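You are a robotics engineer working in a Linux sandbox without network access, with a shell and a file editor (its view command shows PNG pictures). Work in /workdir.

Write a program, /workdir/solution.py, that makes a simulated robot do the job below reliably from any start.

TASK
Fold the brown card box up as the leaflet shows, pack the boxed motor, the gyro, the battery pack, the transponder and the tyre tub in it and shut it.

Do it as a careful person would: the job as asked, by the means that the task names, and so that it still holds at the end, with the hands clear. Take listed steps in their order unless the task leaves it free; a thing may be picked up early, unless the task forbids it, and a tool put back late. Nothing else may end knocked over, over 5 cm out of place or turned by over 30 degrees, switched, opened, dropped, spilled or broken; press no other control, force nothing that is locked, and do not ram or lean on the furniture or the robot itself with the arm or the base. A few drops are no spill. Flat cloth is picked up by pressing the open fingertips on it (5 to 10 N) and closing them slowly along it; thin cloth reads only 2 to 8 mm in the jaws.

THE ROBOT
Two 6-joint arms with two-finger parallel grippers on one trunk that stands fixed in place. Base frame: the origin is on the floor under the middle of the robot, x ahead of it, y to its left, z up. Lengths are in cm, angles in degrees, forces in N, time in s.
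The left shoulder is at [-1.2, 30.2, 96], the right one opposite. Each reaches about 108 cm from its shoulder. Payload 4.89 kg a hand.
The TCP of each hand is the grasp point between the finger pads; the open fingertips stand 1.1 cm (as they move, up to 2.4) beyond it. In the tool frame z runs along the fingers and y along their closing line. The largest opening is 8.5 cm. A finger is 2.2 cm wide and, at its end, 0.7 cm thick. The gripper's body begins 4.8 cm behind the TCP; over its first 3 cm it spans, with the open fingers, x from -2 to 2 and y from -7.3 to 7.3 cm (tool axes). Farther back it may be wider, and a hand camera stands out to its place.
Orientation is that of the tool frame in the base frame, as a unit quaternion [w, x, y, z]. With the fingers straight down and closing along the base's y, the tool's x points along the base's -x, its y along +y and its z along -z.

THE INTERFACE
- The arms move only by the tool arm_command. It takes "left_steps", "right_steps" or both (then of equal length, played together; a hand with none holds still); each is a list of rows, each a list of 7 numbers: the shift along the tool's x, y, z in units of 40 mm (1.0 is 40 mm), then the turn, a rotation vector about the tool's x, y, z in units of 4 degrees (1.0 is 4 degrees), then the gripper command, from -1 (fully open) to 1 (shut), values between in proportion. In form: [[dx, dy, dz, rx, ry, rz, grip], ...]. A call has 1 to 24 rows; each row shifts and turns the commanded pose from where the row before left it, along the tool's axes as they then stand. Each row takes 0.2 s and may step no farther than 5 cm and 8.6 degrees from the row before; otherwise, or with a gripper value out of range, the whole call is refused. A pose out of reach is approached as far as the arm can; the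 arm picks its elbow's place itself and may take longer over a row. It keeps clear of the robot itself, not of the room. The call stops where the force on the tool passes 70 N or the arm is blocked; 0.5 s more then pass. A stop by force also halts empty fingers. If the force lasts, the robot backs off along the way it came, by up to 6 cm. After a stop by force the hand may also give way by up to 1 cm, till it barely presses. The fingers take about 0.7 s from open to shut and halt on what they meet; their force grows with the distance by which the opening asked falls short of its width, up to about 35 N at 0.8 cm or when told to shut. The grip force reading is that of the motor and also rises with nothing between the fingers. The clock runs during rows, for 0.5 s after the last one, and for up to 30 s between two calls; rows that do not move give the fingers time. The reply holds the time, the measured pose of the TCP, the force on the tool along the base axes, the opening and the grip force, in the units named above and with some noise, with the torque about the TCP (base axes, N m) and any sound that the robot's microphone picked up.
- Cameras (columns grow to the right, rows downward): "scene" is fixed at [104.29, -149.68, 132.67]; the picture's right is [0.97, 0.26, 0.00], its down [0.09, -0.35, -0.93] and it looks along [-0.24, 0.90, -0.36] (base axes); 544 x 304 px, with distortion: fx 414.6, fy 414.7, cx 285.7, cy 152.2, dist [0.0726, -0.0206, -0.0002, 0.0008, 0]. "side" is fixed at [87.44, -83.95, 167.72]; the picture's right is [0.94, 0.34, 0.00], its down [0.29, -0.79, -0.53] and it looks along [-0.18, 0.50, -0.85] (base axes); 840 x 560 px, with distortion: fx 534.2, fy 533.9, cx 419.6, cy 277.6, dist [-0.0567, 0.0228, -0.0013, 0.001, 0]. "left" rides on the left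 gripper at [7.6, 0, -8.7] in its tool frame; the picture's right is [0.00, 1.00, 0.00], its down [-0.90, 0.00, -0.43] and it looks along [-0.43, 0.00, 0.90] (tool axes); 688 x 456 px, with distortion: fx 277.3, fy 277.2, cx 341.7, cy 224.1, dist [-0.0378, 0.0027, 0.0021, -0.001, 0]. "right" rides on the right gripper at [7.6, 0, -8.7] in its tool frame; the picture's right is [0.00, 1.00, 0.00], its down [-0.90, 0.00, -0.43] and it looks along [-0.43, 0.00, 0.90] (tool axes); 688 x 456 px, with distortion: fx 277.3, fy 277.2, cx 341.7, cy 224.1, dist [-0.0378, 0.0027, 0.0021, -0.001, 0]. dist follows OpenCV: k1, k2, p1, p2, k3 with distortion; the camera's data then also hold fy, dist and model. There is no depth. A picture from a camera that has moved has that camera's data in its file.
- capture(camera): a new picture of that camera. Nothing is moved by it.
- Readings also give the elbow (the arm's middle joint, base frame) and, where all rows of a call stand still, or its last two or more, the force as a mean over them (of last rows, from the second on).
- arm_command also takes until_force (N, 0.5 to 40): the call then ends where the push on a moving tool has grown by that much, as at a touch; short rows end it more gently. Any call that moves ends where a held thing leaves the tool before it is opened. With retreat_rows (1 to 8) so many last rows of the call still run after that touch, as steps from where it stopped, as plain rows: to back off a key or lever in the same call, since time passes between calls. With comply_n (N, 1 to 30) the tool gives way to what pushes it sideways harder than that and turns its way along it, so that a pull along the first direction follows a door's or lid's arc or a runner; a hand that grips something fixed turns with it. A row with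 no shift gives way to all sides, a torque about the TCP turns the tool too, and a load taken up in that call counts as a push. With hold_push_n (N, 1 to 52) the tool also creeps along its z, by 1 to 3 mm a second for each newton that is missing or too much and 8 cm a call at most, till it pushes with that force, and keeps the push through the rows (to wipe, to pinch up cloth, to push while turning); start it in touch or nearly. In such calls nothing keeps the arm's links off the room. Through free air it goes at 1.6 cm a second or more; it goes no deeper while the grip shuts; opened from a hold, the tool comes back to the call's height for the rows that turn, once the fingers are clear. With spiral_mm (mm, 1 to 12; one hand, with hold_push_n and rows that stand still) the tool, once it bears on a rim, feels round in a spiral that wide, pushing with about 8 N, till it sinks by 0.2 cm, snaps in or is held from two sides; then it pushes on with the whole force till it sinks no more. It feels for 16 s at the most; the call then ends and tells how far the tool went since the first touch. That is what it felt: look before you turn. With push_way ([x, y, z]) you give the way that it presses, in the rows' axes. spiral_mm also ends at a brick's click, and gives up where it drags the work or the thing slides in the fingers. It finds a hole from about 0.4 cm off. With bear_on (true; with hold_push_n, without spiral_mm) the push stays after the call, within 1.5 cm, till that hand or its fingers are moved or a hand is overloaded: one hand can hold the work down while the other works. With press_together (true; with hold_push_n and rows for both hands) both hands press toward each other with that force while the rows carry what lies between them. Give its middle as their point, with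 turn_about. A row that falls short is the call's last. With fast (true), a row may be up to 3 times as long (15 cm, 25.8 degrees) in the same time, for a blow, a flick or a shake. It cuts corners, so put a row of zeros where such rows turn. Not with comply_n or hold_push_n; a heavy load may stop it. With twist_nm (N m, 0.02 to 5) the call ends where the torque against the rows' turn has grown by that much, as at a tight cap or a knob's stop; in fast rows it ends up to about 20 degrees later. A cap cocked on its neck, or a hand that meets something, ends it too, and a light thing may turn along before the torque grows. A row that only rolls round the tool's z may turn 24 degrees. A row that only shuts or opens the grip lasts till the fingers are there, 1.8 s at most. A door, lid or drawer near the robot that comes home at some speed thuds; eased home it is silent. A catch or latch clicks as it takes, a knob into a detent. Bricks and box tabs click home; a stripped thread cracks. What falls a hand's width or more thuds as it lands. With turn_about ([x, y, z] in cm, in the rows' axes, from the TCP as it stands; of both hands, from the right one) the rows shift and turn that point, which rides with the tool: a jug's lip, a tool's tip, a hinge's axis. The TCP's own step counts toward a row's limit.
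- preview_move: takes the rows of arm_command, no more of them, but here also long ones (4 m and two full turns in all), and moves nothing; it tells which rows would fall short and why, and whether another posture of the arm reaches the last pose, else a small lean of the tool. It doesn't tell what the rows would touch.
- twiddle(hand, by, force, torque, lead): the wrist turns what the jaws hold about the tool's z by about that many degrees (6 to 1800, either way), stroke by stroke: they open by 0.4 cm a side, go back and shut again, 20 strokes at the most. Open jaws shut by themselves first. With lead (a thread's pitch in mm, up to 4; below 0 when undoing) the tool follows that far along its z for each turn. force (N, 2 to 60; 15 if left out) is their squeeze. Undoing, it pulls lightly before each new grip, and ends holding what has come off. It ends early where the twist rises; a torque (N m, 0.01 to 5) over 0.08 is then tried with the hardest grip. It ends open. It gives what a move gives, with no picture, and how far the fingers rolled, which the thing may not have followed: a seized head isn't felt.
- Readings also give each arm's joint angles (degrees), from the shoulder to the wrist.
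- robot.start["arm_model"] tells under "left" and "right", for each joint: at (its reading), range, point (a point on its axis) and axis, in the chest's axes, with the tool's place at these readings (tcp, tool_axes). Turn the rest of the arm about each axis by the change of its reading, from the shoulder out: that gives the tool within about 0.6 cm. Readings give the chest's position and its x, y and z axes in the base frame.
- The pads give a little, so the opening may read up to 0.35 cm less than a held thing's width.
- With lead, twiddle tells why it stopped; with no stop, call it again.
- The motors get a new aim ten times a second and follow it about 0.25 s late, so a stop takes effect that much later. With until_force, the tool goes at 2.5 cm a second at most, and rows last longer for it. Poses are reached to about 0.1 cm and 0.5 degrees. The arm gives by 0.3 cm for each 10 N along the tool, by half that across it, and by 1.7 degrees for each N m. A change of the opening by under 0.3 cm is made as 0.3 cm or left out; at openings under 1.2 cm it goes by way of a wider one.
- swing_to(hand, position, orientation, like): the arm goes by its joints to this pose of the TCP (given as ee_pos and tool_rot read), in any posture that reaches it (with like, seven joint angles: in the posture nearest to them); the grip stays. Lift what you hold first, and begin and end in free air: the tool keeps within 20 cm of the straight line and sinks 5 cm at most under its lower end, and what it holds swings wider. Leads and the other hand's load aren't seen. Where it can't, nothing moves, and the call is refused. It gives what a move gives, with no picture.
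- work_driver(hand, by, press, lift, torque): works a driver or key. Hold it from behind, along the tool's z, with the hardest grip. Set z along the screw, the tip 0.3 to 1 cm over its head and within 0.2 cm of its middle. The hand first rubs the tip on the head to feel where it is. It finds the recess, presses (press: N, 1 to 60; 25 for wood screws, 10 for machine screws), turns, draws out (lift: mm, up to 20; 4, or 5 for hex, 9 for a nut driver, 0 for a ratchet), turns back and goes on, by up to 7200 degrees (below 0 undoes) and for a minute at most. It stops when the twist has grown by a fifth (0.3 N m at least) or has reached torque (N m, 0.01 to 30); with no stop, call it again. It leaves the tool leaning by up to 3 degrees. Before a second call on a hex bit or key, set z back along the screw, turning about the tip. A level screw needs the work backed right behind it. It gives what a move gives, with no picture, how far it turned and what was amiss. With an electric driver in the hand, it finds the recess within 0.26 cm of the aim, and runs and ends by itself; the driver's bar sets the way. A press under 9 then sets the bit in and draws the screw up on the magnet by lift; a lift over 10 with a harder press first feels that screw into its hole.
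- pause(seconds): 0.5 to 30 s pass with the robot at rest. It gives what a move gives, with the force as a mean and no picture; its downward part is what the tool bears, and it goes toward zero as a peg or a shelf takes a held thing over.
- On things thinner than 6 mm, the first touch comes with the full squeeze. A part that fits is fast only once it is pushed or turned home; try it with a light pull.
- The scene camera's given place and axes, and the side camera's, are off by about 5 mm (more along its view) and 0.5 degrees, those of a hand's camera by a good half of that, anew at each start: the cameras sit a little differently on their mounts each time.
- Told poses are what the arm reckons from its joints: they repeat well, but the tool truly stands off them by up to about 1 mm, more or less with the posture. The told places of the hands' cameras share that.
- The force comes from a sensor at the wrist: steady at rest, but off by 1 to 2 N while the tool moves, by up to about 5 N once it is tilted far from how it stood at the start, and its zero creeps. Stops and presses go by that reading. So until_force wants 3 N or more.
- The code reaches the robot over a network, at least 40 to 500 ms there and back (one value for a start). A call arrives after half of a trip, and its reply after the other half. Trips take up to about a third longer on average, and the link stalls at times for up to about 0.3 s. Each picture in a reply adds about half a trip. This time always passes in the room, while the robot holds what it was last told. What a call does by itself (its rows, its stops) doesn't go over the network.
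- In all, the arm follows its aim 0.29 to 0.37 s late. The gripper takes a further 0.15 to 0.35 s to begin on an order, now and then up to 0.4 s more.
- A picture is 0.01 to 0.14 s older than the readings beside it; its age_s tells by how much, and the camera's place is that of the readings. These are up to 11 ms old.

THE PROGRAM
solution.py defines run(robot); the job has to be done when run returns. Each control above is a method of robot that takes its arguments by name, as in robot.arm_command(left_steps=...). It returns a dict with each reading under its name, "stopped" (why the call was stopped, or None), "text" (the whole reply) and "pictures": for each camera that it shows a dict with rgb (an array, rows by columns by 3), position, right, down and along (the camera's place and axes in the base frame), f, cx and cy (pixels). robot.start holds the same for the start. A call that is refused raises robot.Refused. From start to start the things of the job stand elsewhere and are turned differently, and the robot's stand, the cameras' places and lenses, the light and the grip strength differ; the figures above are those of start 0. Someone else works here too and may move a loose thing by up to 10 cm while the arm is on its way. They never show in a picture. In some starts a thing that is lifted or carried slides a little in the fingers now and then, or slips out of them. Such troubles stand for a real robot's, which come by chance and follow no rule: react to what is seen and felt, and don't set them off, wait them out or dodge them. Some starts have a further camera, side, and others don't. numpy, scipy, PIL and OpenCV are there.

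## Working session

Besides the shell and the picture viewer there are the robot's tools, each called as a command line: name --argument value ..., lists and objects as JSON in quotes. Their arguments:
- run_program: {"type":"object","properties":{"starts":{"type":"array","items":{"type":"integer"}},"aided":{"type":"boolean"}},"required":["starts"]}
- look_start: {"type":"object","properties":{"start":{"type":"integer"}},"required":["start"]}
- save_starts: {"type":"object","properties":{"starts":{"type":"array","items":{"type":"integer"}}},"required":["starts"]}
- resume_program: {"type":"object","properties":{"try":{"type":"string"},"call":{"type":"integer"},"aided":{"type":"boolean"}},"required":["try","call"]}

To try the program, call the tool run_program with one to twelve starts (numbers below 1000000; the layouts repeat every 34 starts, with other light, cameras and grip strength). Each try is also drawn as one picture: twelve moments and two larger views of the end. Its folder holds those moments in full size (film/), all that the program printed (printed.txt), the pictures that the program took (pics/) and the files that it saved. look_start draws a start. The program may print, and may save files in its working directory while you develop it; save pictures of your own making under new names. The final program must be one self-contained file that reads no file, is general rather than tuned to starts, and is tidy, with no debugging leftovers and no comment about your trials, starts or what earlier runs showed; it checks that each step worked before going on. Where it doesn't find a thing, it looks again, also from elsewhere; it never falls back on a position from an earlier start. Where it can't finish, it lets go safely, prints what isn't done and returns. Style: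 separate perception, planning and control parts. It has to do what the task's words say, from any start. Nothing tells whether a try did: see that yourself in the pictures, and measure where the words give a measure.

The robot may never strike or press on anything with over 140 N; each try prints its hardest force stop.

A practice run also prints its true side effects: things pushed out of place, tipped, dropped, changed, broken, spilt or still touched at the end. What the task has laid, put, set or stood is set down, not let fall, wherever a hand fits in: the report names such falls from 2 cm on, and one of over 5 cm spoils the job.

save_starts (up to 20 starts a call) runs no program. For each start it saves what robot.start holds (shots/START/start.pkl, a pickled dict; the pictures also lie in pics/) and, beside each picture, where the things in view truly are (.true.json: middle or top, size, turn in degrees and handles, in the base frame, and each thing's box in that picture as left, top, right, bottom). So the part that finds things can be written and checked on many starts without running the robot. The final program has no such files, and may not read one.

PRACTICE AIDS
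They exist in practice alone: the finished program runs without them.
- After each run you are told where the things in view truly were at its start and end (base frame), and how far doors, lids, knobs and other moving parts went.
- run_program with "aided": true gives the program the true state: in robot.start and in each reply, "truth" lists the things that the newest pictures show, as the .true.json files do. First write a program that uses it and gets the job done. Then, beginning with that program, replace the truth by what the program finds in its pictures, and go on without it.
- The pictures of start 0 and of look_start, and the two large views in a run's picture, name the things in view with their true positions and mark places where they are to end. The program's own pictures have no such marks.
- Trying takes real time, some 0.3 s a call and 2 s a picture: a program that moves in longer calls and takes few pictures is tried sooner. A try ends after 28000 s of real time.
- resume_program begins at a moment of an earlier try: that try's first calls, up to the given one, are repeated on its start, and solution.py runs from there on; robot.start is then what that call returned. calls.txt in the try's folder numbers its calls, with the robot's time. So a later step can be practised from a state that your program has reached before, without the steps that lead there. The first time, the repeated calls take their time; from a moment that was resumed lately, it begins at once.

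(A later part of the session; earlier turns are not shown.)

```bash
cd /workdir; wc -l src/*; cat dev/mk.sh
```

```text
   113 src/a_geometry.py
   156 src/b_box.py
   217 src/c_arm.py
   388 src/d_perception.py
   232 src/e_strokes.py
   231 src/f_planning.py
   215 src/f_planning_places.py
   236 src/g_control.py
   281 src/h_job.py
  2069 total
#!/bin/bash
cd /workdir; python - "$@" <<'P'
import sys,glob
open('solution.py','w').write('\n\n'.join(open(f).read() for f in sorted(glob.glob('src/*.py'))+sys.argv[1:]))
P
```

```bash
cd /workdir; cat src/a_geometry.py src/b_box.py src/c_arm.py
```

```text
"""Folds the card box as its leaflet shows, packs the five parts in it and shuts it.

Lengths are in cm, angles in degrees and forces in N; poses are 4 x 4 matrices.
"""
import itertools
import re
from collections import Counter
from dataclasses import dataclass
from functools import cache, cached_property

import cv2
import numpy as np
from scipy.optimize import least_squares
from scipy.spatial.transform import Rotation

X, Y, Z = np.eye(3)
HANDS = ("left", "right")


class Trouble(Exception):
    """A step that cannot be done or did not work."""


# ======================================================================================
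# Geometry
# ======================================================================================

def sin(degrees):
    return np.sin(np.radians(degrees))


def cos(degrees):
    return np.cos(np.radians(degrees))


def bearing(vector):
    return float(np.degrees(np.arctan2(vector[1], vector[0])))


def heading(degrees):
    return np.array([cos(degrees), sin(degrees), 0.0])


def wrapped(degrees, period=360.0):
    return (degrees + period / 2) % period - period / 2


def unit(vector):
    vector = np.asarray(vector, float)
    return vector / np.linalg.norm(vector)


def turn(axis, degrees):
    return cv2.Rodrigues(unit(axis) * np.radians(degrees))[0]


def pose(position, rotation=np.eye(3)):
    result = np.eye(4)
    result[:3, :3], result[:3, 3] = rotation, position
    return result


def swing(point, axis, degrees):
    """The motion that turns space about the line through point."""
    rotation = turn(axis, degrees)
    return pose(point - rotation @ point, rotation)


def frame(z, y):
    """The rotation with this z axis whose y axis lies nearest to y."""
    z = unit(z)
    y = unit(y - z * np.dot(y, z))
    return np.column_stack([np.cross(y, z), y, z])


def carry(motion, points):
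    return np.asarray(points, float) @ motion[:3, :3].T + motion[:3, 3]


def shifted(place, by):
    return pose(place[:3, 3] + by, place[:3, :3])


def moved_on_table(place, change):
    """The place shifted along its own x and y, and turned about the upright."""
    return place @ pose((change[0], change[1], 0), turn(Z, change[2]))


def border(corners, spacing):
    """Points along a polygon's sides, with the direction of the side at each."""
    corners = np.asarray(corners, float)
    points, directions = [], []
    for start, end in zip(corners, np.roll(corners, -1, 0)):
        count = max(1, round(np.linalg.norm(end - start) / spacing))
        points.append(start + np.outer((np.arange(count) + 0.5) / count, end - start))
        directions.append(np.tile(unit(end - start), (count, 1)))
    return np.concatenate(points), np.concatenate(directions)


def turn_between(start, end):
    """The rotation vector, in degrees and in the axes of start, that leads to end."""
    return np.degrees(Rotation.from_matrix(start[:3, :3].T @ end[:3, :3]).as_rotvec())


def gap(start, end):
    return np.linalg.norm(end[:3, 3] - start[:3, 3]), np.linalg.norm(turn_between(start, end))


def blend(start, end, share):
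    rotation = Rotation.from_rotvec(np.radians(turn_between(start, end)) * share).as_matrix()
    return pose(start[:3, 3] + share * (end[:3, 3] - start[:3, 3]), start[:3, :3] @ rotation)


# ======================================================================================
# Model of the box and of the parts
# ======================================================================================
# The box's frame lies on the table under the middle of its floor: y points to the lid and
# x to the right side. Panels are given as they lie in the flat blank.

CARD = 0.3
CREASE_HEIGHT = CARD / 2
SIDE_X, SIDE_EDGE = 9.65, 14.8
EAR_Y, EAR_END = 7.07, 13.05
WALL_Y, WALL_HEIGHT = 7.4, 5.12
TOP_Y, INNER_Y, INNER_END = 12.5, 13.2, 18.2
LID_Y, FLAP_Y, FLAP_END = 12.52, 26.3, 30.6
WING_X, WING_EDGE = 9.2, 13.6


@dataclass
class Panel:
    """The panel hangs on its parent by a crease through hinge and lies beyond it toward outward."""
    parent: str
    hinge: np.ndarray
    outward: np.ndarray
    outline: list

    @cached_property
    def axis(self):
        return np.cross(self.outward, Z)

    @cached_property
    def rim(self):
        """Points along the outline, halfway through the card, with the outline's direction at each."""
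        return border([(x, y, CREASE_HEIGHT) for x, y in self.outline], 0.6)

    @cached_property
    def free_rim(self):
        points, directions = self.rim
        free = (points - self.hinge) @ self.outward > 0.6
        return points[free], directions[free]

    @cached_property
    def dots(self):
        """Points spread over the panel."""
        corners = np.float32(self.outline)
        spans = [np.linspace(low + 0.3, high - 0.3, 2 + int((high - low) / 3.5))
                 for low, high in zip(corners.min(0), corners.max(0))]
        return np.array([(x, y, CREASE_HEIGHT) for x, y in itertools.product(*spans)
                         if cv2.pointPolygonTest(corners, (float(x), float(y)), True) > 0.2])


def box_panels():
    def panel(parent, x, y, outward, outline):
        return Panel(parent, np.array([x, y, CREASE_HEIGHT]), outward, outline)

    def strip(half_width, start, end, end_half_width=None):
        last = end_half_width or half_width
        return [(-half_width, start), (half_width, start), (last, end), (-last, end)]

    panels = {
        "floor": panel(None, 0, 0, X, strip(SIDE_X, -WALL_Y, WALL_Y)),
        "front": panel("floor", 0, -WALL_Y, -Y, strip(SIDE_X, -WALL_Y, -TOP_Y)),
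        "top": panel("front", 0, -TOP_Y, -Y, strip(9.35, -TOP_Y, -INNER_Y)),
        "inner": panel("top", 0, -INNER_Y, -Y, strip(9.35, -INNER_Y, -INNER_END, 9.1)),
        "back": panel("floor", 0, WALL_Y, Y, strip(SIDE_X, WALL_Y, LID_Y)),
        "lid": panel("back", 0, LID_Y, Y, strip(WING_X, LID_Y, FLAP_Y)),
        "flap": panel("lid", 0, FLAP_Y, Y, strip(8.8, FLAP_Y, FLAP_END, 7.6)),
    }
    for side, sign in SIDES.items():
        panels[side] = panel("floor", sign * SIDE_X, 0, sign * X, [
            (sign * x, y) for x, y in ((SIDE_X, -EAR_Y), (SIDE_EDGE, -EAR_Y), (SIDE_EDGE, EAR_Y), (SIDE_X, EAR_Y))])
        for end, way in ENDS.items():
            panels[f"{side} {end} ear"] = panel(side, sign * SIDE_X, way * EAR_Y, way * Y, [
                (sign * x, way * y) for x, y in ((10.1, EAR_Y), (14.7, EAR_Y), (14.55, 11.1), (13.4, EAR_END),
                                                 (10.1, EAR_END))])
        panels[f"{side} wing"] = panel("lid", sign * WING_X, 21, sign * X, [
            (sign * x, y) for x, y in ((WING_X, 12.9), (11.7, 14.5), (WING_EDGE, 17.8), (WING_EDGE, 24.05),
                                       (WING_X, 25.75))])
    return panels


SIDES = {"left": -1, "right": 1}
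ENDS = {"front": -1, "back": 1}
PANELS = box_panels()


def hanging_on(name):
    """The panel and all that turn with it."""
    return [name] + [below for child, panel in PANELS.items() if panel.parent == name for below in hanging_on(child)]


def sprung_back(folded):
    """The angle at which a crease rests after it was folded so far."""
    return max(0.0, 0.58 * (folded - 8))


@dataclass
class Box:
    """Where the box stands and how far each crease is folded."""
    place: np.ndarray
    folds: dict

    def folded(self, folds):
        return Box(self.place, {**self.folds, **folds})

    def at(self, place):
        return Box(place, self.folds)

    def dots(self):
        motions = self.motions()
        return np.concatenate([carry(motions[name], panel.dots) for name, panel in PANELS.items()])

    def rim(self):
        motions = self.motions()
        return np.concatenate([carry(motions[name], panel.rim[0][::2]) for name, panel in PANELS.items()])

    def motions(self):
        """For each panel, what takes it from the flat blank's axes to the base frame."""
        motions = {None: self.place}
        for name, panel in PANELS.items():
            motions[name] = motions[panel.parent] @ swing(panel.hinge, panel.axis, self.folds.get(name, 0.0))
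        return motions

    def blocks(self, without=()):
        motions = self.motions()
        return [block(motions[name], (*np.min(panel.outline, 0), 0), (*np.max(panel.outline, 0), CARD))
                for name, panel in PANELS.items() if name not in without]


@dataclass(frozen=True)
class Part:
    """A thing to pack: its length, width and height, the range of its hue and how vivid it is at least."""
    name: str
    size: tuple
    hues: tuple
    vividness: float
    is_round: bool = False

    @cached_property
    def corners(self):
        if self.is_round:
            foot = [self.size[0] / 2 * heading(angle) for angle in range(0, 360, 20)]
        else:
            foot = [np.multiply(self.size, (x, y, 0)) / 2 for x in (-1, 1) for y in (-1, 1)]
        return np.concatenate([foot, foot + self.size[2] * Z])

    def matched(self, place, like):
        """The same place, turned as near to like as the part's symmetry allows."""
        angle = 0.0 if self.is_round else wrapped(bearing(place[:3, 0]) - bearing(like[:3, 0]), 180)
        return pose(place[:3, 3], turn(Z, angle) @ like[:3, :3])

    def block(self, place):
        return block(place, self.corners.min(0), self.corners.max(0))


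PARTS = (Part("boxed motor", (4.8, 3.0, 2.4), (182, 215), 0.65), Part("gyro", (4.2, 3.2, 2.0), (12, 37), 0.8),
         Part("battery pack", (5.0, 2.6, 2.5), (130, 181), 0.33), Part("transponder", (4.6, 2.8, 2.0), (230, 285), 0.45),
         Part("tyre tub", (4.4, 4.4, 2.3), (41, 66), 0.55, is_round=True))
# ======================================================================================
# Model of the arms and the room
# ======================================================================================

TABLE_HEIGHT = 74.0
OPEN = 8.5
PAD_HALF_WIDTH, FINGER_THICKNESS = 1.1, 0.7
UPPER_ARM, FOREARM, SHOULDER_SHIFT, WRIST_SHIFT, WRIST_LINK, TOOL_LENGTH = 42.5, 39.2, 13.8, 13.35, 10.0, 24.21
MIRROR = {"left": -1.0, "right": 1.0}
SHOULDER = {"left": np.array([6.0, 42.0, 96.0]), "right": np.array([6.0, -42.0, 96.0])}
JOINT_LOW = np.array([-120.0, -70.0, 16.0, -55.0, 14.0, -171.0])
JOINT_HIGH = np.array([120.0, 100.0, 143.0, 262.0, 164.0, 171.0])
FINGER_BALLS = 4
CAMERA_PLACE, CLEAR_SIGHT = np.array([7.6, 0.0, -8.7]), 11.5


def other(hand):
    return HANDS[1 - HANDS.index(hand)]


def tip_length(width):
    """How far the fingertips stand beyond the TCP at this opening."""
    return np.sqrt(5.715 ** 2 - (np.asarray(width) / 2 - 0.54) ** 2) - 3.25


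@dataclass
class Waypoint:
    """A pose of the TCP with the opening of the fingers."""
    place: np.ndarray
    width: float

    def moved(self, motion):
        return Waypoint(motion @ self.place, self.width)

    def shifted(self, by):
        return Waypoint(shifted(self.place, by), self.width)

    def opened(self, width):
        return Waypoint(self.place, width)

    def drawn_back(self, by):
        return self.shifted(-by * self.place[:3, 2])

    def rolled(self):
        """The same grip with the two fingers changed over."""
        return Waypoint(self.place @ pose(np.zeros(3), turn(Z, 180)), self.width)


def fingertip_at(point, along, closing, width, finger=0):
    """Puts the end of one pad (finger 1 or -1), or the middle between them (0), at a point."""
    rotation = frame(along, closing)
    return Waypoint(pose(point - rotation @ [0, finger * width / 2, tip_length(width)], rotation), width)


def refined_together(paths, step, angle):
    """Paths of one length, with waypoints added in step so that none lies farther than step or angle from the last."""
    results = [[path[0]] for path in paths]
    for index in range(len(paths[0]) - 1):
        legs = [path[index:index + 2] for path in paths]
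        count = int(np.max([np.divide(gap(start.place, end.place), (step, angle)) for start, end in legs]) - 1e-6) + 1
        for result, (start, end) in zip(results, legs):
            result += [Waypoint(blend(start.place, end.place, share), start.width + share * (end.width - start.width))
                       for share in np.arange(1, count) / count] + [end]
    return results


def refined(path, step, angle):
    return refined_together([path], step, angle)[0]


def arm_plane(hand, swivel):
    """The way that the arm points, and the way from it to the robot's middle."""
    angle = MIRROR[hand] * swivel
    zero = np.zeros_like(angle)
    return (np.stack([cos(angle), sin(angle), zero], -1),
            MIRROR[hand] * np.stack([-sin(angle), cos(angle), zero], -1))


def arm_chain(hand, joints):
    """Points and directions along the arm, and the TCP's poses, for rows of six joint angles."""
    out, inward = arm_plane(hand, joints[:, 0])

    def pointing(angle):
        return out * sin(angle)[:, None] + Z * cos(angle)[:, None]

    pitch = joints[:, 1] + joints[:, 2] - joints[:, 3] + 90
    link = pointing(pitch)
    elbow = SHOULDER[hand] + UPPER_ARM * pointing(joints[:, 1])
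    wrist = elbow + FOREARM * pointing(joints[:, 1] + joints[:, 2])
    along = pointing(pitch + 90) * sin(joints[:, 4:5]) + inward * cos(joints[:, 4:5])
    roll = MIRROR[hand] * joints[:, 5:6]
    x_axis = -link * cos(roll) - np.cross(along, link) * sin(roll)
    places = np.tile(np.eye(4), (len(joints), 1, 1))
    places[:, :3, :3] = np.stack([x_axis, np.cross(along, x_axis), along], -1)
    places[:, :3, 3] = wrist + WRIST_SHIFT * inward + WRIST_LINK * link + TOOL_LENGTH * along
    return elbow, wrist, inward, link, places


def joints_for(hand, places, slack=0.0):
    """Joint angles for poses of the TCP; rows of NaN where the arm cannot work in comfort."""
    places = np.asarray(places)
    along = places[:, :3, 2]
    centre = places[:, :3, 3] - TOOL_LENGTH * along - SHOULDER[hand]
    with np.errstate(invalid="ignore"):
        aside = np.arcsin(WRIST_SHIFT / np.hypot(centre[:, 0], centre[:, 1]))
        swivel = np.degrees(MIRROR[hand] * np.arctan2(centre[:, 1], centre[:, 0]) - aside)
        out, inward = arm_plane(hand, swivel)
        pitch = np.degrees(np.arctan2((along * out).sum(1), along[:, 2])) - 90
        link = out * sin(pitch)[:, None] + Z * cos(pitch)[:, None]
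        wrist = centre - WRIST_LINK * link
        ahead, above = (wrist * out).sum(1), wrist[:, 2]
        elbow = np.degrees(np.arccos((ahead ** 2 + above ** 2 - UPPER_ARM ** 2 - FOREARM ** 2)
                                     / (2 * UPPER_ARM * FOREARM)))
        lift = np.degrees(np.arctan2(ahead, above)
                          - np.arctan2(FOREARM * sin(elbow), UPPER_ARM + FOREARM * cos(elbow)))
        x_axis = places[:, :3, 0]
        roll = np.arctan2(-(x_axis * np.cross(along, link)).sum(1), -(x_axis * link).sum(1))
        joints = np.stack([swivel, lift, elbow, (lift + elbow - pitch + 166.5) % 360 - 76.5,
                           np.degrees(np.arccos((along * inward).sum(1))),
                           MIRROR[hand] * np.degrees(roll)], -1)
        fine = ((joints > JOINT_LOW - slack) & (joints < JOINT_HIGH + slack)).all(1) & (ahead > 20 - slack / 4)
    joints[~fine] = np.nan
    return joints


def gripper_balls(widths):
    """Balls in the tool frame that cover the gripper and its camera; the fingers come first."""
    half, tip = widths / 2, tip_length(widths)
    knuckle, crank = (half + 1.7, tip - 5.2), (5.6 + 0.24 * half, -6.4 - 0.56 * half)
    paired = [(half + 0.5, tip - 1.0, 1.15), (half + 0.9, tip - 3.0, 1.4), (*knuckle, 1.7), (*crank, 1.3),
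              ((knuckle[0] + crank[0]) / 2, (knuckle[1] + crank[1]) / 2, 1.5), (2.0, -7.2, 2.4)]
    balls = [(0, side * y, z, radius) for y, z, radius in paired for side in (1, -1)]
    balls += [(0, 0, z, 4.1) for z in (-11.5, -15.0, -19.5, -24.2, -27.0)]
    balls += [(-4.4, 0, -10.3, 2.6), (5.2, 0, -11.3, 1.4), (8.3, 0, -10.0, 2.3)]
    centres = np.stack([np.stack(np.broadcast_arrays(widths, *ball[:3])[1:], -1) for ball in balls], 1)
    return centres, np.array([ball[3] for ball in balls])


def arm_balls(hand, joints, widths):
    """Centres (postures x balls x 3) and radii of balls that cover the whole arm."""
    elbow, wrist, inward, link, places = arm_chain(hand, joints)
    local, radii = gripper_balls(np.broadcast_to(np.asarray(widths, float), len(joints)))
    gripper = np.einsum("nij,nkj->nki", places[:, :3, :3], local) + places[:, None, :3, 3]
    shoulder = np.broadcast_to(SHOULDER[hand], elbow.shape)
    links = [(wrist + WRIST_SHIFT * inward + at * link, 4.2) for at in (-2.5, 2.0, 6.0)]
    links += [(wrist + at * inward, 4.3) for at in (-2.5, 3.0, 8.0)]
    links += [(wrist + share * (elbow - wrist), 4.6) for share in np.arange(0.14, 0.9, 0.14)]
    links += [(elbow + at * inward, 6.4) for at in (0.0, 6.0, 12.0, 17.5)]
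    links += [(elbow + share * (shoulder - elbow) + SHOULDER_SHIFT * inward, 6.2) for share in (0.2, 0.4, 0.6, 0.8, 1.0)]
    links += [(shoulder, 8.0), (shoulder - 10 * Z, 8.0)]
    return (np.concatenate([gripper, np.stack([centre for centre, _ in links], 1)], 1),
            np.concatenate([radii, [radius for _, radius in links]]))


def block(place, low, high):
    """A cuboid given by two corners in the axes of place: its middle's pose and its half sizes."""
    low, high = np.asarray(low, float), np.asarray(high, float)
    return place @ pose((low + high) / 2), np.abs(high - low) / 2


def block_clearance(balls, blocks):
    """For each posture, the least distance between its balls and the blocks."""
    centres, radii = balls
    least = np.full(len(centres), np.inf)
    for place, half in blocks:
        outside = np.maximum(np.abs((centres - place[:3, 3]) @ place[:3, :3]) - half, 0)
        least = np.minimum(least, (np.sqrt((outside ** 2).sum(-1)) - radii).min(1))
    return least


def ball_clearance(balls, others):
    """For each posture, the least distance between its balls and all postures of the others."""
    centres, radii = balls
    far, far_radii = others[0].reshape(-1, 3), np.tile(others[1], len(others[0]))
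    least = []
    for part in np.array_split(centres, 1 + centres.size * len(far) // 6_000_000):
        squares = (part ** 2).sum(-1)[..., None] + (far ** 2).sum(-1) - 2 * part @ far.T
        least.append(((np.sqrt(np.maximum(squares, 0)) - far_radii).min(2) - radii).min(1))
    return np.concatenate(least)


@dataclass
class Room:
    """The table's frame has its origin at a front corner, x along the front edge and y toward the wall."""
    table: np.ndarray
    leaflet: np.ndarray

    LENGTH, DEPTH, WALL = 100.0, 50.0, 50.2
    LEAFLET_SIZE, LEAFLET_LEAN = (42.0, 30.4), 18.0

    @property
    def top(self):
        return self.table[2, 3]

    def inside(self, points):
        """How far points lie inside the rim of the table top."""
        x, y, _ = np.moveaxis(carry(np.linalg.inv(self.table), points), -1, 0)
        return np.minimum(np.minimum(x, self.LENGTH - x), np.minimum(y, self.DEPTH - y))

    def fixtures(self):
        width, height = self.LEAFLET_SIZE
        sheet = self.leaflet @ pose(np.zeros(3), turn(X, -self.LEAFLET_LEAN))
        return [block(self.table, (-150, self.WALL, -100), (250, self.WALL + 50, 200)),
                block(sheet, (-width / 2, 0, 0), (width / 2, 15, height))]

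    def slab(self):
        return block(self.table, (0, 0, -4), (self.LENGTH, self.DEPTH, 0))

    def clearance(self, balls):
        """The least distance of each posture from the wall, the leaflet, the table and the chest."""
        centres, radii = balls
        above_table = 3 * ((centres[:, FINGER_BALLS:, 2] - radii[FINGER_BALLS:]).min(1) - self.top)
        chest = [block(np.eye(4), (-11, -57, 60), (20, 57, 79.8))]
        return np.minimum.reduce([above_table, block_clearance(balls, self.fixtures()),
                                  block_clearance((centres[:, :-2], radii[:-2]), chest)])
```

```bash
cd /workdir; cat src/d_perception.py
```

```text
# ======================================================================================
# Perception
# ======================================================================================

CARD_WARMTH = 0.41


class Picture:
    """A camera's picture; mount is what the camera stands off the place that the robot tells."""

    def __init__(self, camera, shot, mount=np.eye(4)):
        self.camera, self.rgb = camera, np.asarray(shot["rgb"], np.float32)
        axes = Rotation.from_matrix(np.column_stack([shot["right"], shot["down"], shot["along"]])).as_matrix()
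        self.told = pose(shot["position"], axes)
        self.place = self.told @ mount
        self.lens = np.array([[shot["f"], 0, shot["cx"]], [0, shot.get("fy", shot["f"]), shot["cy"]], [0, 0, 1]])
        self.distortion = np.array(shot.get("dist", np.zeros(5)), float)
        self.tone = np.log(cv2.GaussianBlur(self.rgb, (0, 0), 0.8) + 6)
        red, green, blue = np.moveaxis(self.tone, -1, 0)
        self.warmth, self.lit = 2 * red - green - blue, self.tone.max(-1) > np.log(75)

    @property
    def eye(self):
        return self.place[:3, 3]

    def project(self, points, place=None):
        """The pixels of points in the base frame; NaN for those far outside the view."""
        place = self.place if place is None else place
        x, y, depth = np.moveaxis((points - place[:3, 3]) @ place[:3, :3], -1, 0)
        depth = np.where((depth > 1) & (x * x + y * y < 5 * depth * depth), depth, np.nan)
        x, y = x / depth, y / depth
        k1, k2, p1, p2, k3 = self.distortion
        square = x * x + y * y
        scale = 1 + square * (k1 + square * (k2 + square * k3)) + 2 * (p1 * y + p2 * x)
        return np.stack([x * scale + p2 * square, y * scale + p1 * square], -1) * self.lens.diagonal()[:2] + self.lens[:2, 2]

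    def on_level(self, pixels, height):
        """Where the rays through pixels meet the level plane at this height."""
        flat = cv2.undistortPoints(np.float64(pixels).reshape(-1, 1, 2), self.lens, self.distortion)[:, 0]
        rays = np.column_stack([flat, np.ones(len(flat))]) @ self.place[:3, :3].T
        return self.eye + rays * ((height - self.eye[2]) / np.minimum(rays[:, 2:], -1e-3))

    def over_table(self, room, height=0.0):
        """Which pixels look at the table top, and not at the leaflet."""
        rows, columns = self.lit.shape
        grid = np.stack(np.meshgrid(np.arange(2, columns, 4), np.arange(2, rows, 4)), -1)
        points = self.on_level(grid, room.top + height)
        sheet = hidden(self.eye, points, room.fixtures()[1:])
        mask = ((room.inside(points) > 0.5) & ~sheet).reshape(grid.shape[:2])
        return cv2.resize(np.uint8(mask), (columns, rows), interpolation=cv2.INTER_NEAREST) > 0

    def table_warmth(self, region):
        """The table's warmth, from the two humps that it and the card make among the region's pixels."""
        bins = np.arange(-0.6, 1.4, 0.01)
        counts = np.histogram(self.warmth[region & self.lit], bins)[0] + 1e-3
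        humps = np.sqrt(np.convolve(counts, cv2.getGaussianKernel(31, 4)[:, 0], "same"))
        pairs = humps + np.roll(humps, -round(CARD_WARMTH * 100))
        return bins[np.argmax(pairs * np.exp(-(bins[:-1] - 0.18) ** 2 / 0.5))]

    def colour(self, room):
        """Each pixel's colour against the table's, as a complex number: its angle is the hue, its size the vividness."""
        region = self.over_table(room)
        plain = region & self.lit & (np.abs(self.warmth - self.table_warmth(region)) < 0.08)
        colour = self.warmth + 1j * 3 ** 0.5 * (self.tone[..., 1] - self.tone[..., 2])
        return colour - colour[plain].mean() if plain.sum() > 200 else colour * 0

    def cardness(self, room):
        """1 where the card lies before the table, -1 on the bare table, and 0 where it cannot be told."""
        region = self.over_table(room)
        share = (self.warmth - self.table_warmth(region)) / CARD_WARMTH
        return np.float32(np.clip(4 * share - 2, -1, 1) * (region & self.lit & (share > -1) & (share < 2.6)))


def sample(image, pixels):
    """The image's values at pixels; NaN outside it."""
    flat = np.float32(np.nan_to_num(pixels, nan=-9)).reshape(-1, 2)
    padded = np.resize(flat, (len(flat) // 1000 + 1, 1000, 2))
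    values = cv2.remap(np.float32(image), padded, None, cv2.INTER_LINEAR, borderValue=(np.nan,) * 4)
    return values.reshape(-1, *image.shape[2:])[:len(flat)].reshape(*pixels.shape[:-1], *image.shape[2:])


def hidden(eye, points, blocks, short=0.0):
    """Which points lie behind one of the blocks, by more than short, when seen from eye."""
    result = np.zeros(len(points), bool)
    ends = 1 - short / np.linalg.norm(points - eye, axis=1)
    for place, half in blocks:
        start, rays = (eye - place[:3, 3]) @ place[:3, :3], (points - eye) @ place[:3, :3] + 1e-12
        first, second = (-half - start) / rays, (half - start) / rays
        enters, leaves = np.minimum(first, second).max(1), np.maximum(first, second).min(1)
        result |= (enters < leaves) & (enters > 0) & (enters < ends)
    return result


def across(picture, points, directions):
    """The pixels of points on edges, and the picture's directions across these edges."""
    pixels = picture.project(points)
    along = picture.project(points + 0.1 * directions) - pixels
    return pixels, along[..., ::-1] * (1, -1) / (np.linalg.norm(along, axis=-1, keepdims=True) + 1e-9)


def contrast(picture, points, directions):
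    """How plainly an edge runs through each point, from 0 to 1; NaN where the point is not in sight."""
    pixels, normals = across(picture, points, directions)
    tones = sample(picture.tone, pixels[..., None, :] + np.arange(-2.5, 3)[:, None] * normals[..., None, :])
    steps = np.abs(tones[..., 2:, :] - tones[..., :-2, :]).max((-1, -2))
    return np.where(tones.max((-1, -2)) > np.log(60), np.tanh(steps / 0.25), np.nan)


def nearest_drop(image, pixels, normals, reach):
    """Along each normal, where the image falls off most steeply, and by how much."""
    offsets = np.arange(-reach - 2, reach + 2.1, 0.5)
    values = sample(image, pixels[:, None] + offsets[:, None] * normals[:, None])
    drops = np.nan_to_num(values[:, :-6] - values[:, 6:])
    weights = np.maximum(drops - 0.6 * drops.max(1, keepdims=True), 0)
    weights *= np.abs(np.arange(drops.shape[1]) - drops.argmax(1)[:, None]) <= 4
    found = weights @ offsets[3:-3] / (weights.sum(1) + 1e-9)
    return pixels + found[:, None] * normals, drops.max(1)


def best_place(place, points, scores, spans, steps):
    """Of the places on a grid of shifts and turns about place, that where the points score best."""
    along, aside, angles = (np.linspace(-span, span, 1 + 2 * round(span / step)) for span, step in zip(spans, steps))
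    shifts = np.array(list(itertools.product(along, aside, [0])))
    best = (-np.inf, None)
    for angle in angles:
        found = scores(carry(place, shifts.reshape(-1, *[1] * (points.ndim - 1), 3) + points @ turn(Z, angle).T))
        if found.max() > best[0]:
            best = (found.max(), (*shifts[found.argmax(), :2], angle))
    return moved_on_table(place, best[1])


# ---- the table and the leaflet ---------------------------------------------------------

def paleness(picture):
    return picture.tone[..., 1] - 0.8 * picture.warmth


def find_table(pictures):
    """The table's frame, from the pale rectangle of its size that stands out best in a view from above."""
    span = np.arange(-160.0, 161.0)
    points = np.stack([*np.meshgrid(span, span), np.full((len(span),) * 2, TABLE_HEIGHT)], -1)
    rims = np.zeros(points.shape[:2])
    for picture in pictures:
        pixels = picture.project(points)
        seen = np.where(sample(picture.lit, pixels) > 0.9, sample(paleness(picture), pixels), np.nan)
        slopes = np.nan_to_num(np.gradient(seen))
        slopes /= np.linalg.norm(slopes, axis=0) + 0.1
        rims -= np.gradient(slopes[0], axis=0) + np.gradient(slopes[1], axis=1)
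    best = (-np.inf, None)
    for angle in np.arange(-180.0, 180.0):
        turned = cv2.warpAffine(rims, cv2.getRotationMatrix2D((160, 160), angle, 1), rims.shape)
        scores = cv2.boxFilter(turned, -1, (int(Room.LENGTH), int(Room.DEPTH)), anchor=(0, 0))[160:210, 80:220]
        row, column = np.unravel_index(scores.argmax(), scores.shape)
        if scores.max() > best[0]:
            best = (scores.max(), pose(TABLE_HEIGHT * Z, turn(Z, angle)) @ pose((column - 80.5, row - 0.5, 0)))
    return refine_table(pictures, best[1])


def refine_table(pictures, table):
    """Fits the table's front edge and ends as the cameras above the table top show them."""
    corners = [(0, 0, 0), (Room.LENGTH, 0, 0), (Room.LENGTH, Room.DEPTH, 0), (0, Room.DEPTH, 0)]
    rim, directions = border(corners, 1.0)
    outward = np.cross(directions, Z)
    for reach in (14, 6, 3):
        marks = []
        for picture in pictures:
            behind = ((carry(np.linalg.inv(table), picture.eye) - rim) * outward).sum(1) < 0
            used = behind & (outward[:, 1] < 0.5) & (outward[:, 0] < 0.5)
            pixels, normals = across(picture, carry(table, rim[used]), directions[used] @ table[:3, :3].T)
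            found, drops = nearest_drop(paleness(picture), pixels, -normals, reach)
            fine = (drops > 0.2) & (sample(picture.lit, found - 3 * normals) > 0.5)
            marks.append((picture, rim[used][fine], found[fine], normals[fine]))

        def misfit(change):
            return np.concatenate([change / 20, *(
                np.nan_to_num(((picture.project(carry(moved_on_table(table, change), points)) - found) * normals).sum(1))
                for picture, points, found, normals in marks)])

        table = moved_on_table(table, least_squares(misfit, np.zeros(3), loss="cauchy", f_scale=reach / 3).x)
    return table


def find_leaflet(pictures, table):
    """The foot of the leaflet: a sheet, whiter than the table, that leans toward the wall."""
    width, height = Room.LEAFLET_SIZE
    rim, directions = border([(-width / 2, 0, 0), (width / 2, 0, 0), (width / 2, 0, height), (-width / 2, 0, height)], 1.5)
    margin = np.cross(directions, -Y)
    sheet = np.stack([rim - 0.6 * margin, rim + 0.9 * margin])[:, rim[:, 2] < 12] @ turn(X, -Room.LEAFLET_LEAN).T
    foot = table @ pose((Room.LENGTH / 2, 0.68 * Room.DEPTH, 0))
    paper = [np.where(picture.lit, np.clip(-picture.colour(Room(table, foot)).imag / 0.15, 0, 1), np.nan)
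             for picture in pictures]

    def scores(points):
        pairs = [sample(image, picture.project(points)) for picture, image in zip(pictures, paper)]
        return sum(np.nan_to_num(pair[:, 0] - pair[:, 1]).sum(1) for pair in pairs)

    for spans, steps in (((26, 8, 12), (1.3, 1.0, 3.0)), ((1.5, 1.5, 3), (0.5, 0.3, 1.0))):
        foot = best_place(foot, sheet, scores, spans, steps)
    return foot


def find_room(pictures):
    table = find_table(pictures)
    return Room(table, find_leaflet(pictures, table))


# ---- the box ---------------------------------------------------------------------------

def card_scores(pictures, images):
    """Scores rows of points by how many of them are seen on card rather than on the bare table."""
    def scores(points):
        return sum(np.nan_to_num(sample(image, picture.project(points))).sum(-1) for picture, image in zip(pictures, images))
    return scores


def outline_marks(picture, cardness, box, reach):
    """Points of the box that stand out against the table, with the pixels at which the picture shows them."""
    motions, covered, rims = box.motions(), np.zeros(cardness.shape, np.uint8), []
    for name, panel in PANELS.items():
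        points, directions = panel.rim
        faces = carry(motions[name], np.stack([points - CREASE_HEIGHT * Z, points + CREASE_HEIGHT * Z]))
        pixels, normals = across(picture, faces, directions @ motions[name][:3, :3].T)
        rims.append((faces, pixels, normals[0]))
        known = pixels[np.isfinite(pixels).all(-1)]
        if len(known):
            cv2.fillConvexPoly(covered, cv2.convexHull(np.int32(16 * known)), 1, shift=4)
    faces, pixels, normals = (np.concatenate(column, -2) for column in zip(*rims))
    normals *= np.sign(sample(covered, pixels.mean(0) - 5 * normals) - sample(covered, pixels.mean(0) + 5 * normals))[:, None]
    outer = np.int64(((pixels[1] - pixels[0]) * normals).sum(1) > 0), np.arange(len(normals))
    points, pixels = faces[outer], pixels[outer]
    found, _ = nearest_drop(picture.warmth, pixels, normals, reach)
    fine = ((sample(covered, pixels + 2 * normals) < 0.5) & (sample(cardness, found + 3.5 * normals) < -0.5)
            & (sample(cardness, found - 4 * normals) > 0.5))
    return carry(np.linalg.inv(box.place), points[fine]), found[fine], normals[fine]


def fit_box(pictures, images, box, doubt=1.0, mounts=None):
    """Moves the box, whose place has this doubt, till its outline lies on the pictures'.

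    Returns it and how many points bear it out. With mounts, a dict by camera, the cameras' own errors are
    fitted too, and written into it.
    """
    cameras = sorted({picture.camera for picture in pictures}) if mounts is not None else []
    spread = np.array([doubt, doubt, 2 * doubt, 0.7] + [0.3] * 6 * len(cameras))
    change, start = np.zeros(len(spread)), box.place

    def mounts_after(change):
        return {camera: pose(error[:3], Rotation.from_rotvec(error[3:], degrees=True).as_matrix())
                for camera, error in zip(cameras, change[4:].reshape(-1, 6))}

    def misses(change):
        place, errors = moved_on_table(start, change), mounts_after(change)
        for picture, (points, found, normals) in zip(pictures, marks):
            pixels = picture.project(carry(place, points), picture.told @ errors[picture.camera] if cameras else None)
            yield np.nan_to_num(((pixels - found) * normals).sum(1) + change[3]) / (1 + 0.7 * points[:, 2])

    def misfit(change, scale):
        return np.concatenate([change / spread, *(
            np.sign(miss) * scale * np.sqrt(np.log1p((miss / scale) ** 2) / (3 + len(miss) / 15)) for miss in misses(change))])

    for reach in (24, 12, 5, 3):
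        marks = [outline_marks(picture, image, box, reach) for picture, image in zip(pictures, images)]
        change = least_squares(misfit, change, args=(reach / 3,)).x
        box = box.at(moved_on_table(start, change))
        if cameras:
            mounts.update(mounts_after(change))
            for picture in pictures:
                picture.place = picture.told @ mounts[picture.camera]
    return box, sum(int((np.abs(miss) < 1.5).sum()) for miss in misses(change))


def box_is_seen(pictures, images, box):
    """Whether the pictures show card, and hardly any bare table, where the box is taken to be."""
    seen = np.concatenate([sample(image, picture.project(box.dots())) for picture, image in zip(pictures, images)])
    return (seen > 0.5).sum() > max(20, 12 * (seen < -0.5).sum())


def track_box(pictures, room, box):
    """The box as the pictures show it near its last place, or None if it is not there."""
    images = [picture.cardness(room) for picture in pictures]
    box, support = fit_box(pictures, images, box, 0.3)
    return box if support > 30 and box_is_seen(pictures, images, box) else None


def has_moved(picture, room, box):
    """Whether the picture gives the lie to the box's place."""
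    image = picture.cardness(room)
    seen = sample(image, picture.project(box.dots()))
    fitted, support = fit_box([picture], [image], box, 0.3)
    return (seen < -0.5).sum() > 4 + 0.08 * (seen > 0.5).sum() or (support > 30 and gap(fitted.place, box.place)[0] > 1.1)


def calibrate(pictures, room, box, mounts):
    """Fits the box and the hand cameras' errors together; returns the box and whether the pictures bear it out."""
    images, fitted = [picture.cardness(room) for picture in pictures], {}
    box, support = fit_box(pictures, images, box, mounts=fitted)
    seen = support > 100 and box_is_seen(pictures, images, box)
    if seen:
        mounts.update(fitted)
    return box, seen


def find_box(pictures, room, folds):
    """The box with these folds, wherever it is on the table, or None."""
    images = [picture.cardness(room) for picture in pictures]
    scores, dots = card_scores(pictures, images), Box(np.eye(4), folds).dots()
    middle = (dots.min(0) + dots.max(0)) / 2 * (1, 1, 0)
    place = best_place(room.table @ pose((Room.LENGTH / 2, 0.38 * Room.DEPTH, 0)), dots[::2] - middle, scores,
                       (42, 18, 180), (3, 3, 10))
    fits = []
    for angle in (0, 180):
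        near = best_place(moved_on_table(place, (0, 0, angle)), dots - middle, scores, (4, 4, 10), (0.8, 0.8, 2))
        fits.append(fit_box(pictures, images, Box(near @ pose(-middle), folds)))
    box, support = max(fits, key=lambda fit: fit[1])
    return box if support > 40 and box_is_seen(pictures, images, box) else None


def fold_scores(pictures, room, box, name, angles):
    """For each angle of the crease, how well the pictures bear out the panel and all that hangs on it."""
    moving, scores = hanging_on(name), np.zeros(len(angles))
    images = [picture.cardness(room) for picture in pictures]
    for index, angle in enumerate(angles):
        folded = box.folded({name: angle})
        motions, blocks = folded.motions(), folded.blocks()
        edges = np.concatenate([carry(motions[each], PANELS[each].free_rim[0]) for each in moving])
        along = np.concatenate([PANELS[each].free_rim[1] @ motions[each][:3, :3].T for each in moving])
        dots = np.concatenate([carry(motions[each], PANELS[each].dots) for each in moving])
        for picture, image in zip(pictures, images):
            plain = np.where(hidden(picture.eye, edges, blocks, 0.8), np.nan, contrast(picture, edges, along))
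            bare = sample(image, picture.project(dots)) < -0.5
            scores[index] += np.nansum(plain - 0.45) / len(edges) - bare.mean()
    return scores


def fold_angle(pictures, room, box, name):
    """The angle at which the pictures show the panel folded."""
    angles = np.arange(-30.0 if "ear" in name else 0.0, 112, 2)
    return angles[fold_scores(pictures, room, box, name, angles).argmax()]


# ---- the parts -------------------------------------------------------------------------

def colour_blobs(picture, room, part):
    """The pixels of each patch of the part's colour that stands by itself over the table."""
    colour, region = picture.colour(room), picture.over_table(room, part.size[2] / 2)
    hue = np.angle(colour, deg=True) % 360
    region &= (hue > part.hues[0]) & (hue < part.hues[1]) & (picture.tone.max(-1) > np.log(45))
    likeness = (colour * np.exp(-1j * np.radians(np.mean(part.hues)))).real
    pixels_per_cm = picture.lens[0, 0] / (picture.eye[2] - room.top)
    joint, ring = (cv2.getStructuringElement(cv2.MORPH_ELLIPSE, (3 + 2 * int(reach * pixels_per_cm),) * 2)
                   for reach in (0.35, 0.9))
    for share in (1.0, 0.6):
        mask = region & (likeness > share * part.vividness)
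        _, labels, stats, _ = cv2.connectedComponentsWithStats(cv2.dilate(np.uint8(mask), joint))
        areas = stats[:, cv2.CC_STAT_AREA] / pixels_per_cm ** 2
        for label in np.flatnonzero((areas > 2) & (areas < 90)):
            patch = labels == label
            around = (cv2.dilate(np.uint8(patch), ring) > 0) & ~patch
            if (picture.lit & (likeness < 0.45 * np.median(likeness[patch & mask])))[around].mean() > 0.75:
                yield np.argwhere(patch & mask)[:, ::-1]


def find_part(picture, room, part, level=0.0):
    """The place of the part's foot and by how much it may be off, or None."""
    ways = np.array([heading(angle)[:2] for angle in range(0, 360, 15)])
    best = (None, np.inf)
    for blob in colour_blobs(picture, room, part):
        extent = (blob @ ways.T).max(0)
        middle = picture.on_level(blob.mean(0), room.top + level + part.size[2] / 2)[0]
        scale = np.dot(middle - picture.eye, picture.place[:3, 2]) / picture.lens[0, 0]
        start = pose((*middle[:2], room.top + level))

        def misfit(change):
            pixels = picture.project(carry(moved_on_table(start, change), part.corners))
            return np.nan_to_num((pixels @ ways.T).max(0) - extent, nan=99) * scale

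        for angle in (0, 45, 90, 135):
            fit = least_squares(misfit, (0, 0, angle), x_scale=(1, 1, 20), max_nfev=20)
            doubt = np.sqrt(np.mean(fit.fun ** 2)) + scale
            if doubt < min(best[1], 0.5 + 1.5 * scale):
                best = (moved_on_table(start, fit.x), doubt)
    return best if np.isfinite(best[1]) else None


def find_parts(pictures, room, parts):
    """The places of those parts that the pictures show, each from the picture that shows it best."""
    sightings = {part: list(filter(None, (find_part(picture, room, part) for picture in pictures))) for part in parts}
    return {part: min(seen, key=lambda sighting: sighting[1])[0] for part, seen in sightings.items() if seen}
```

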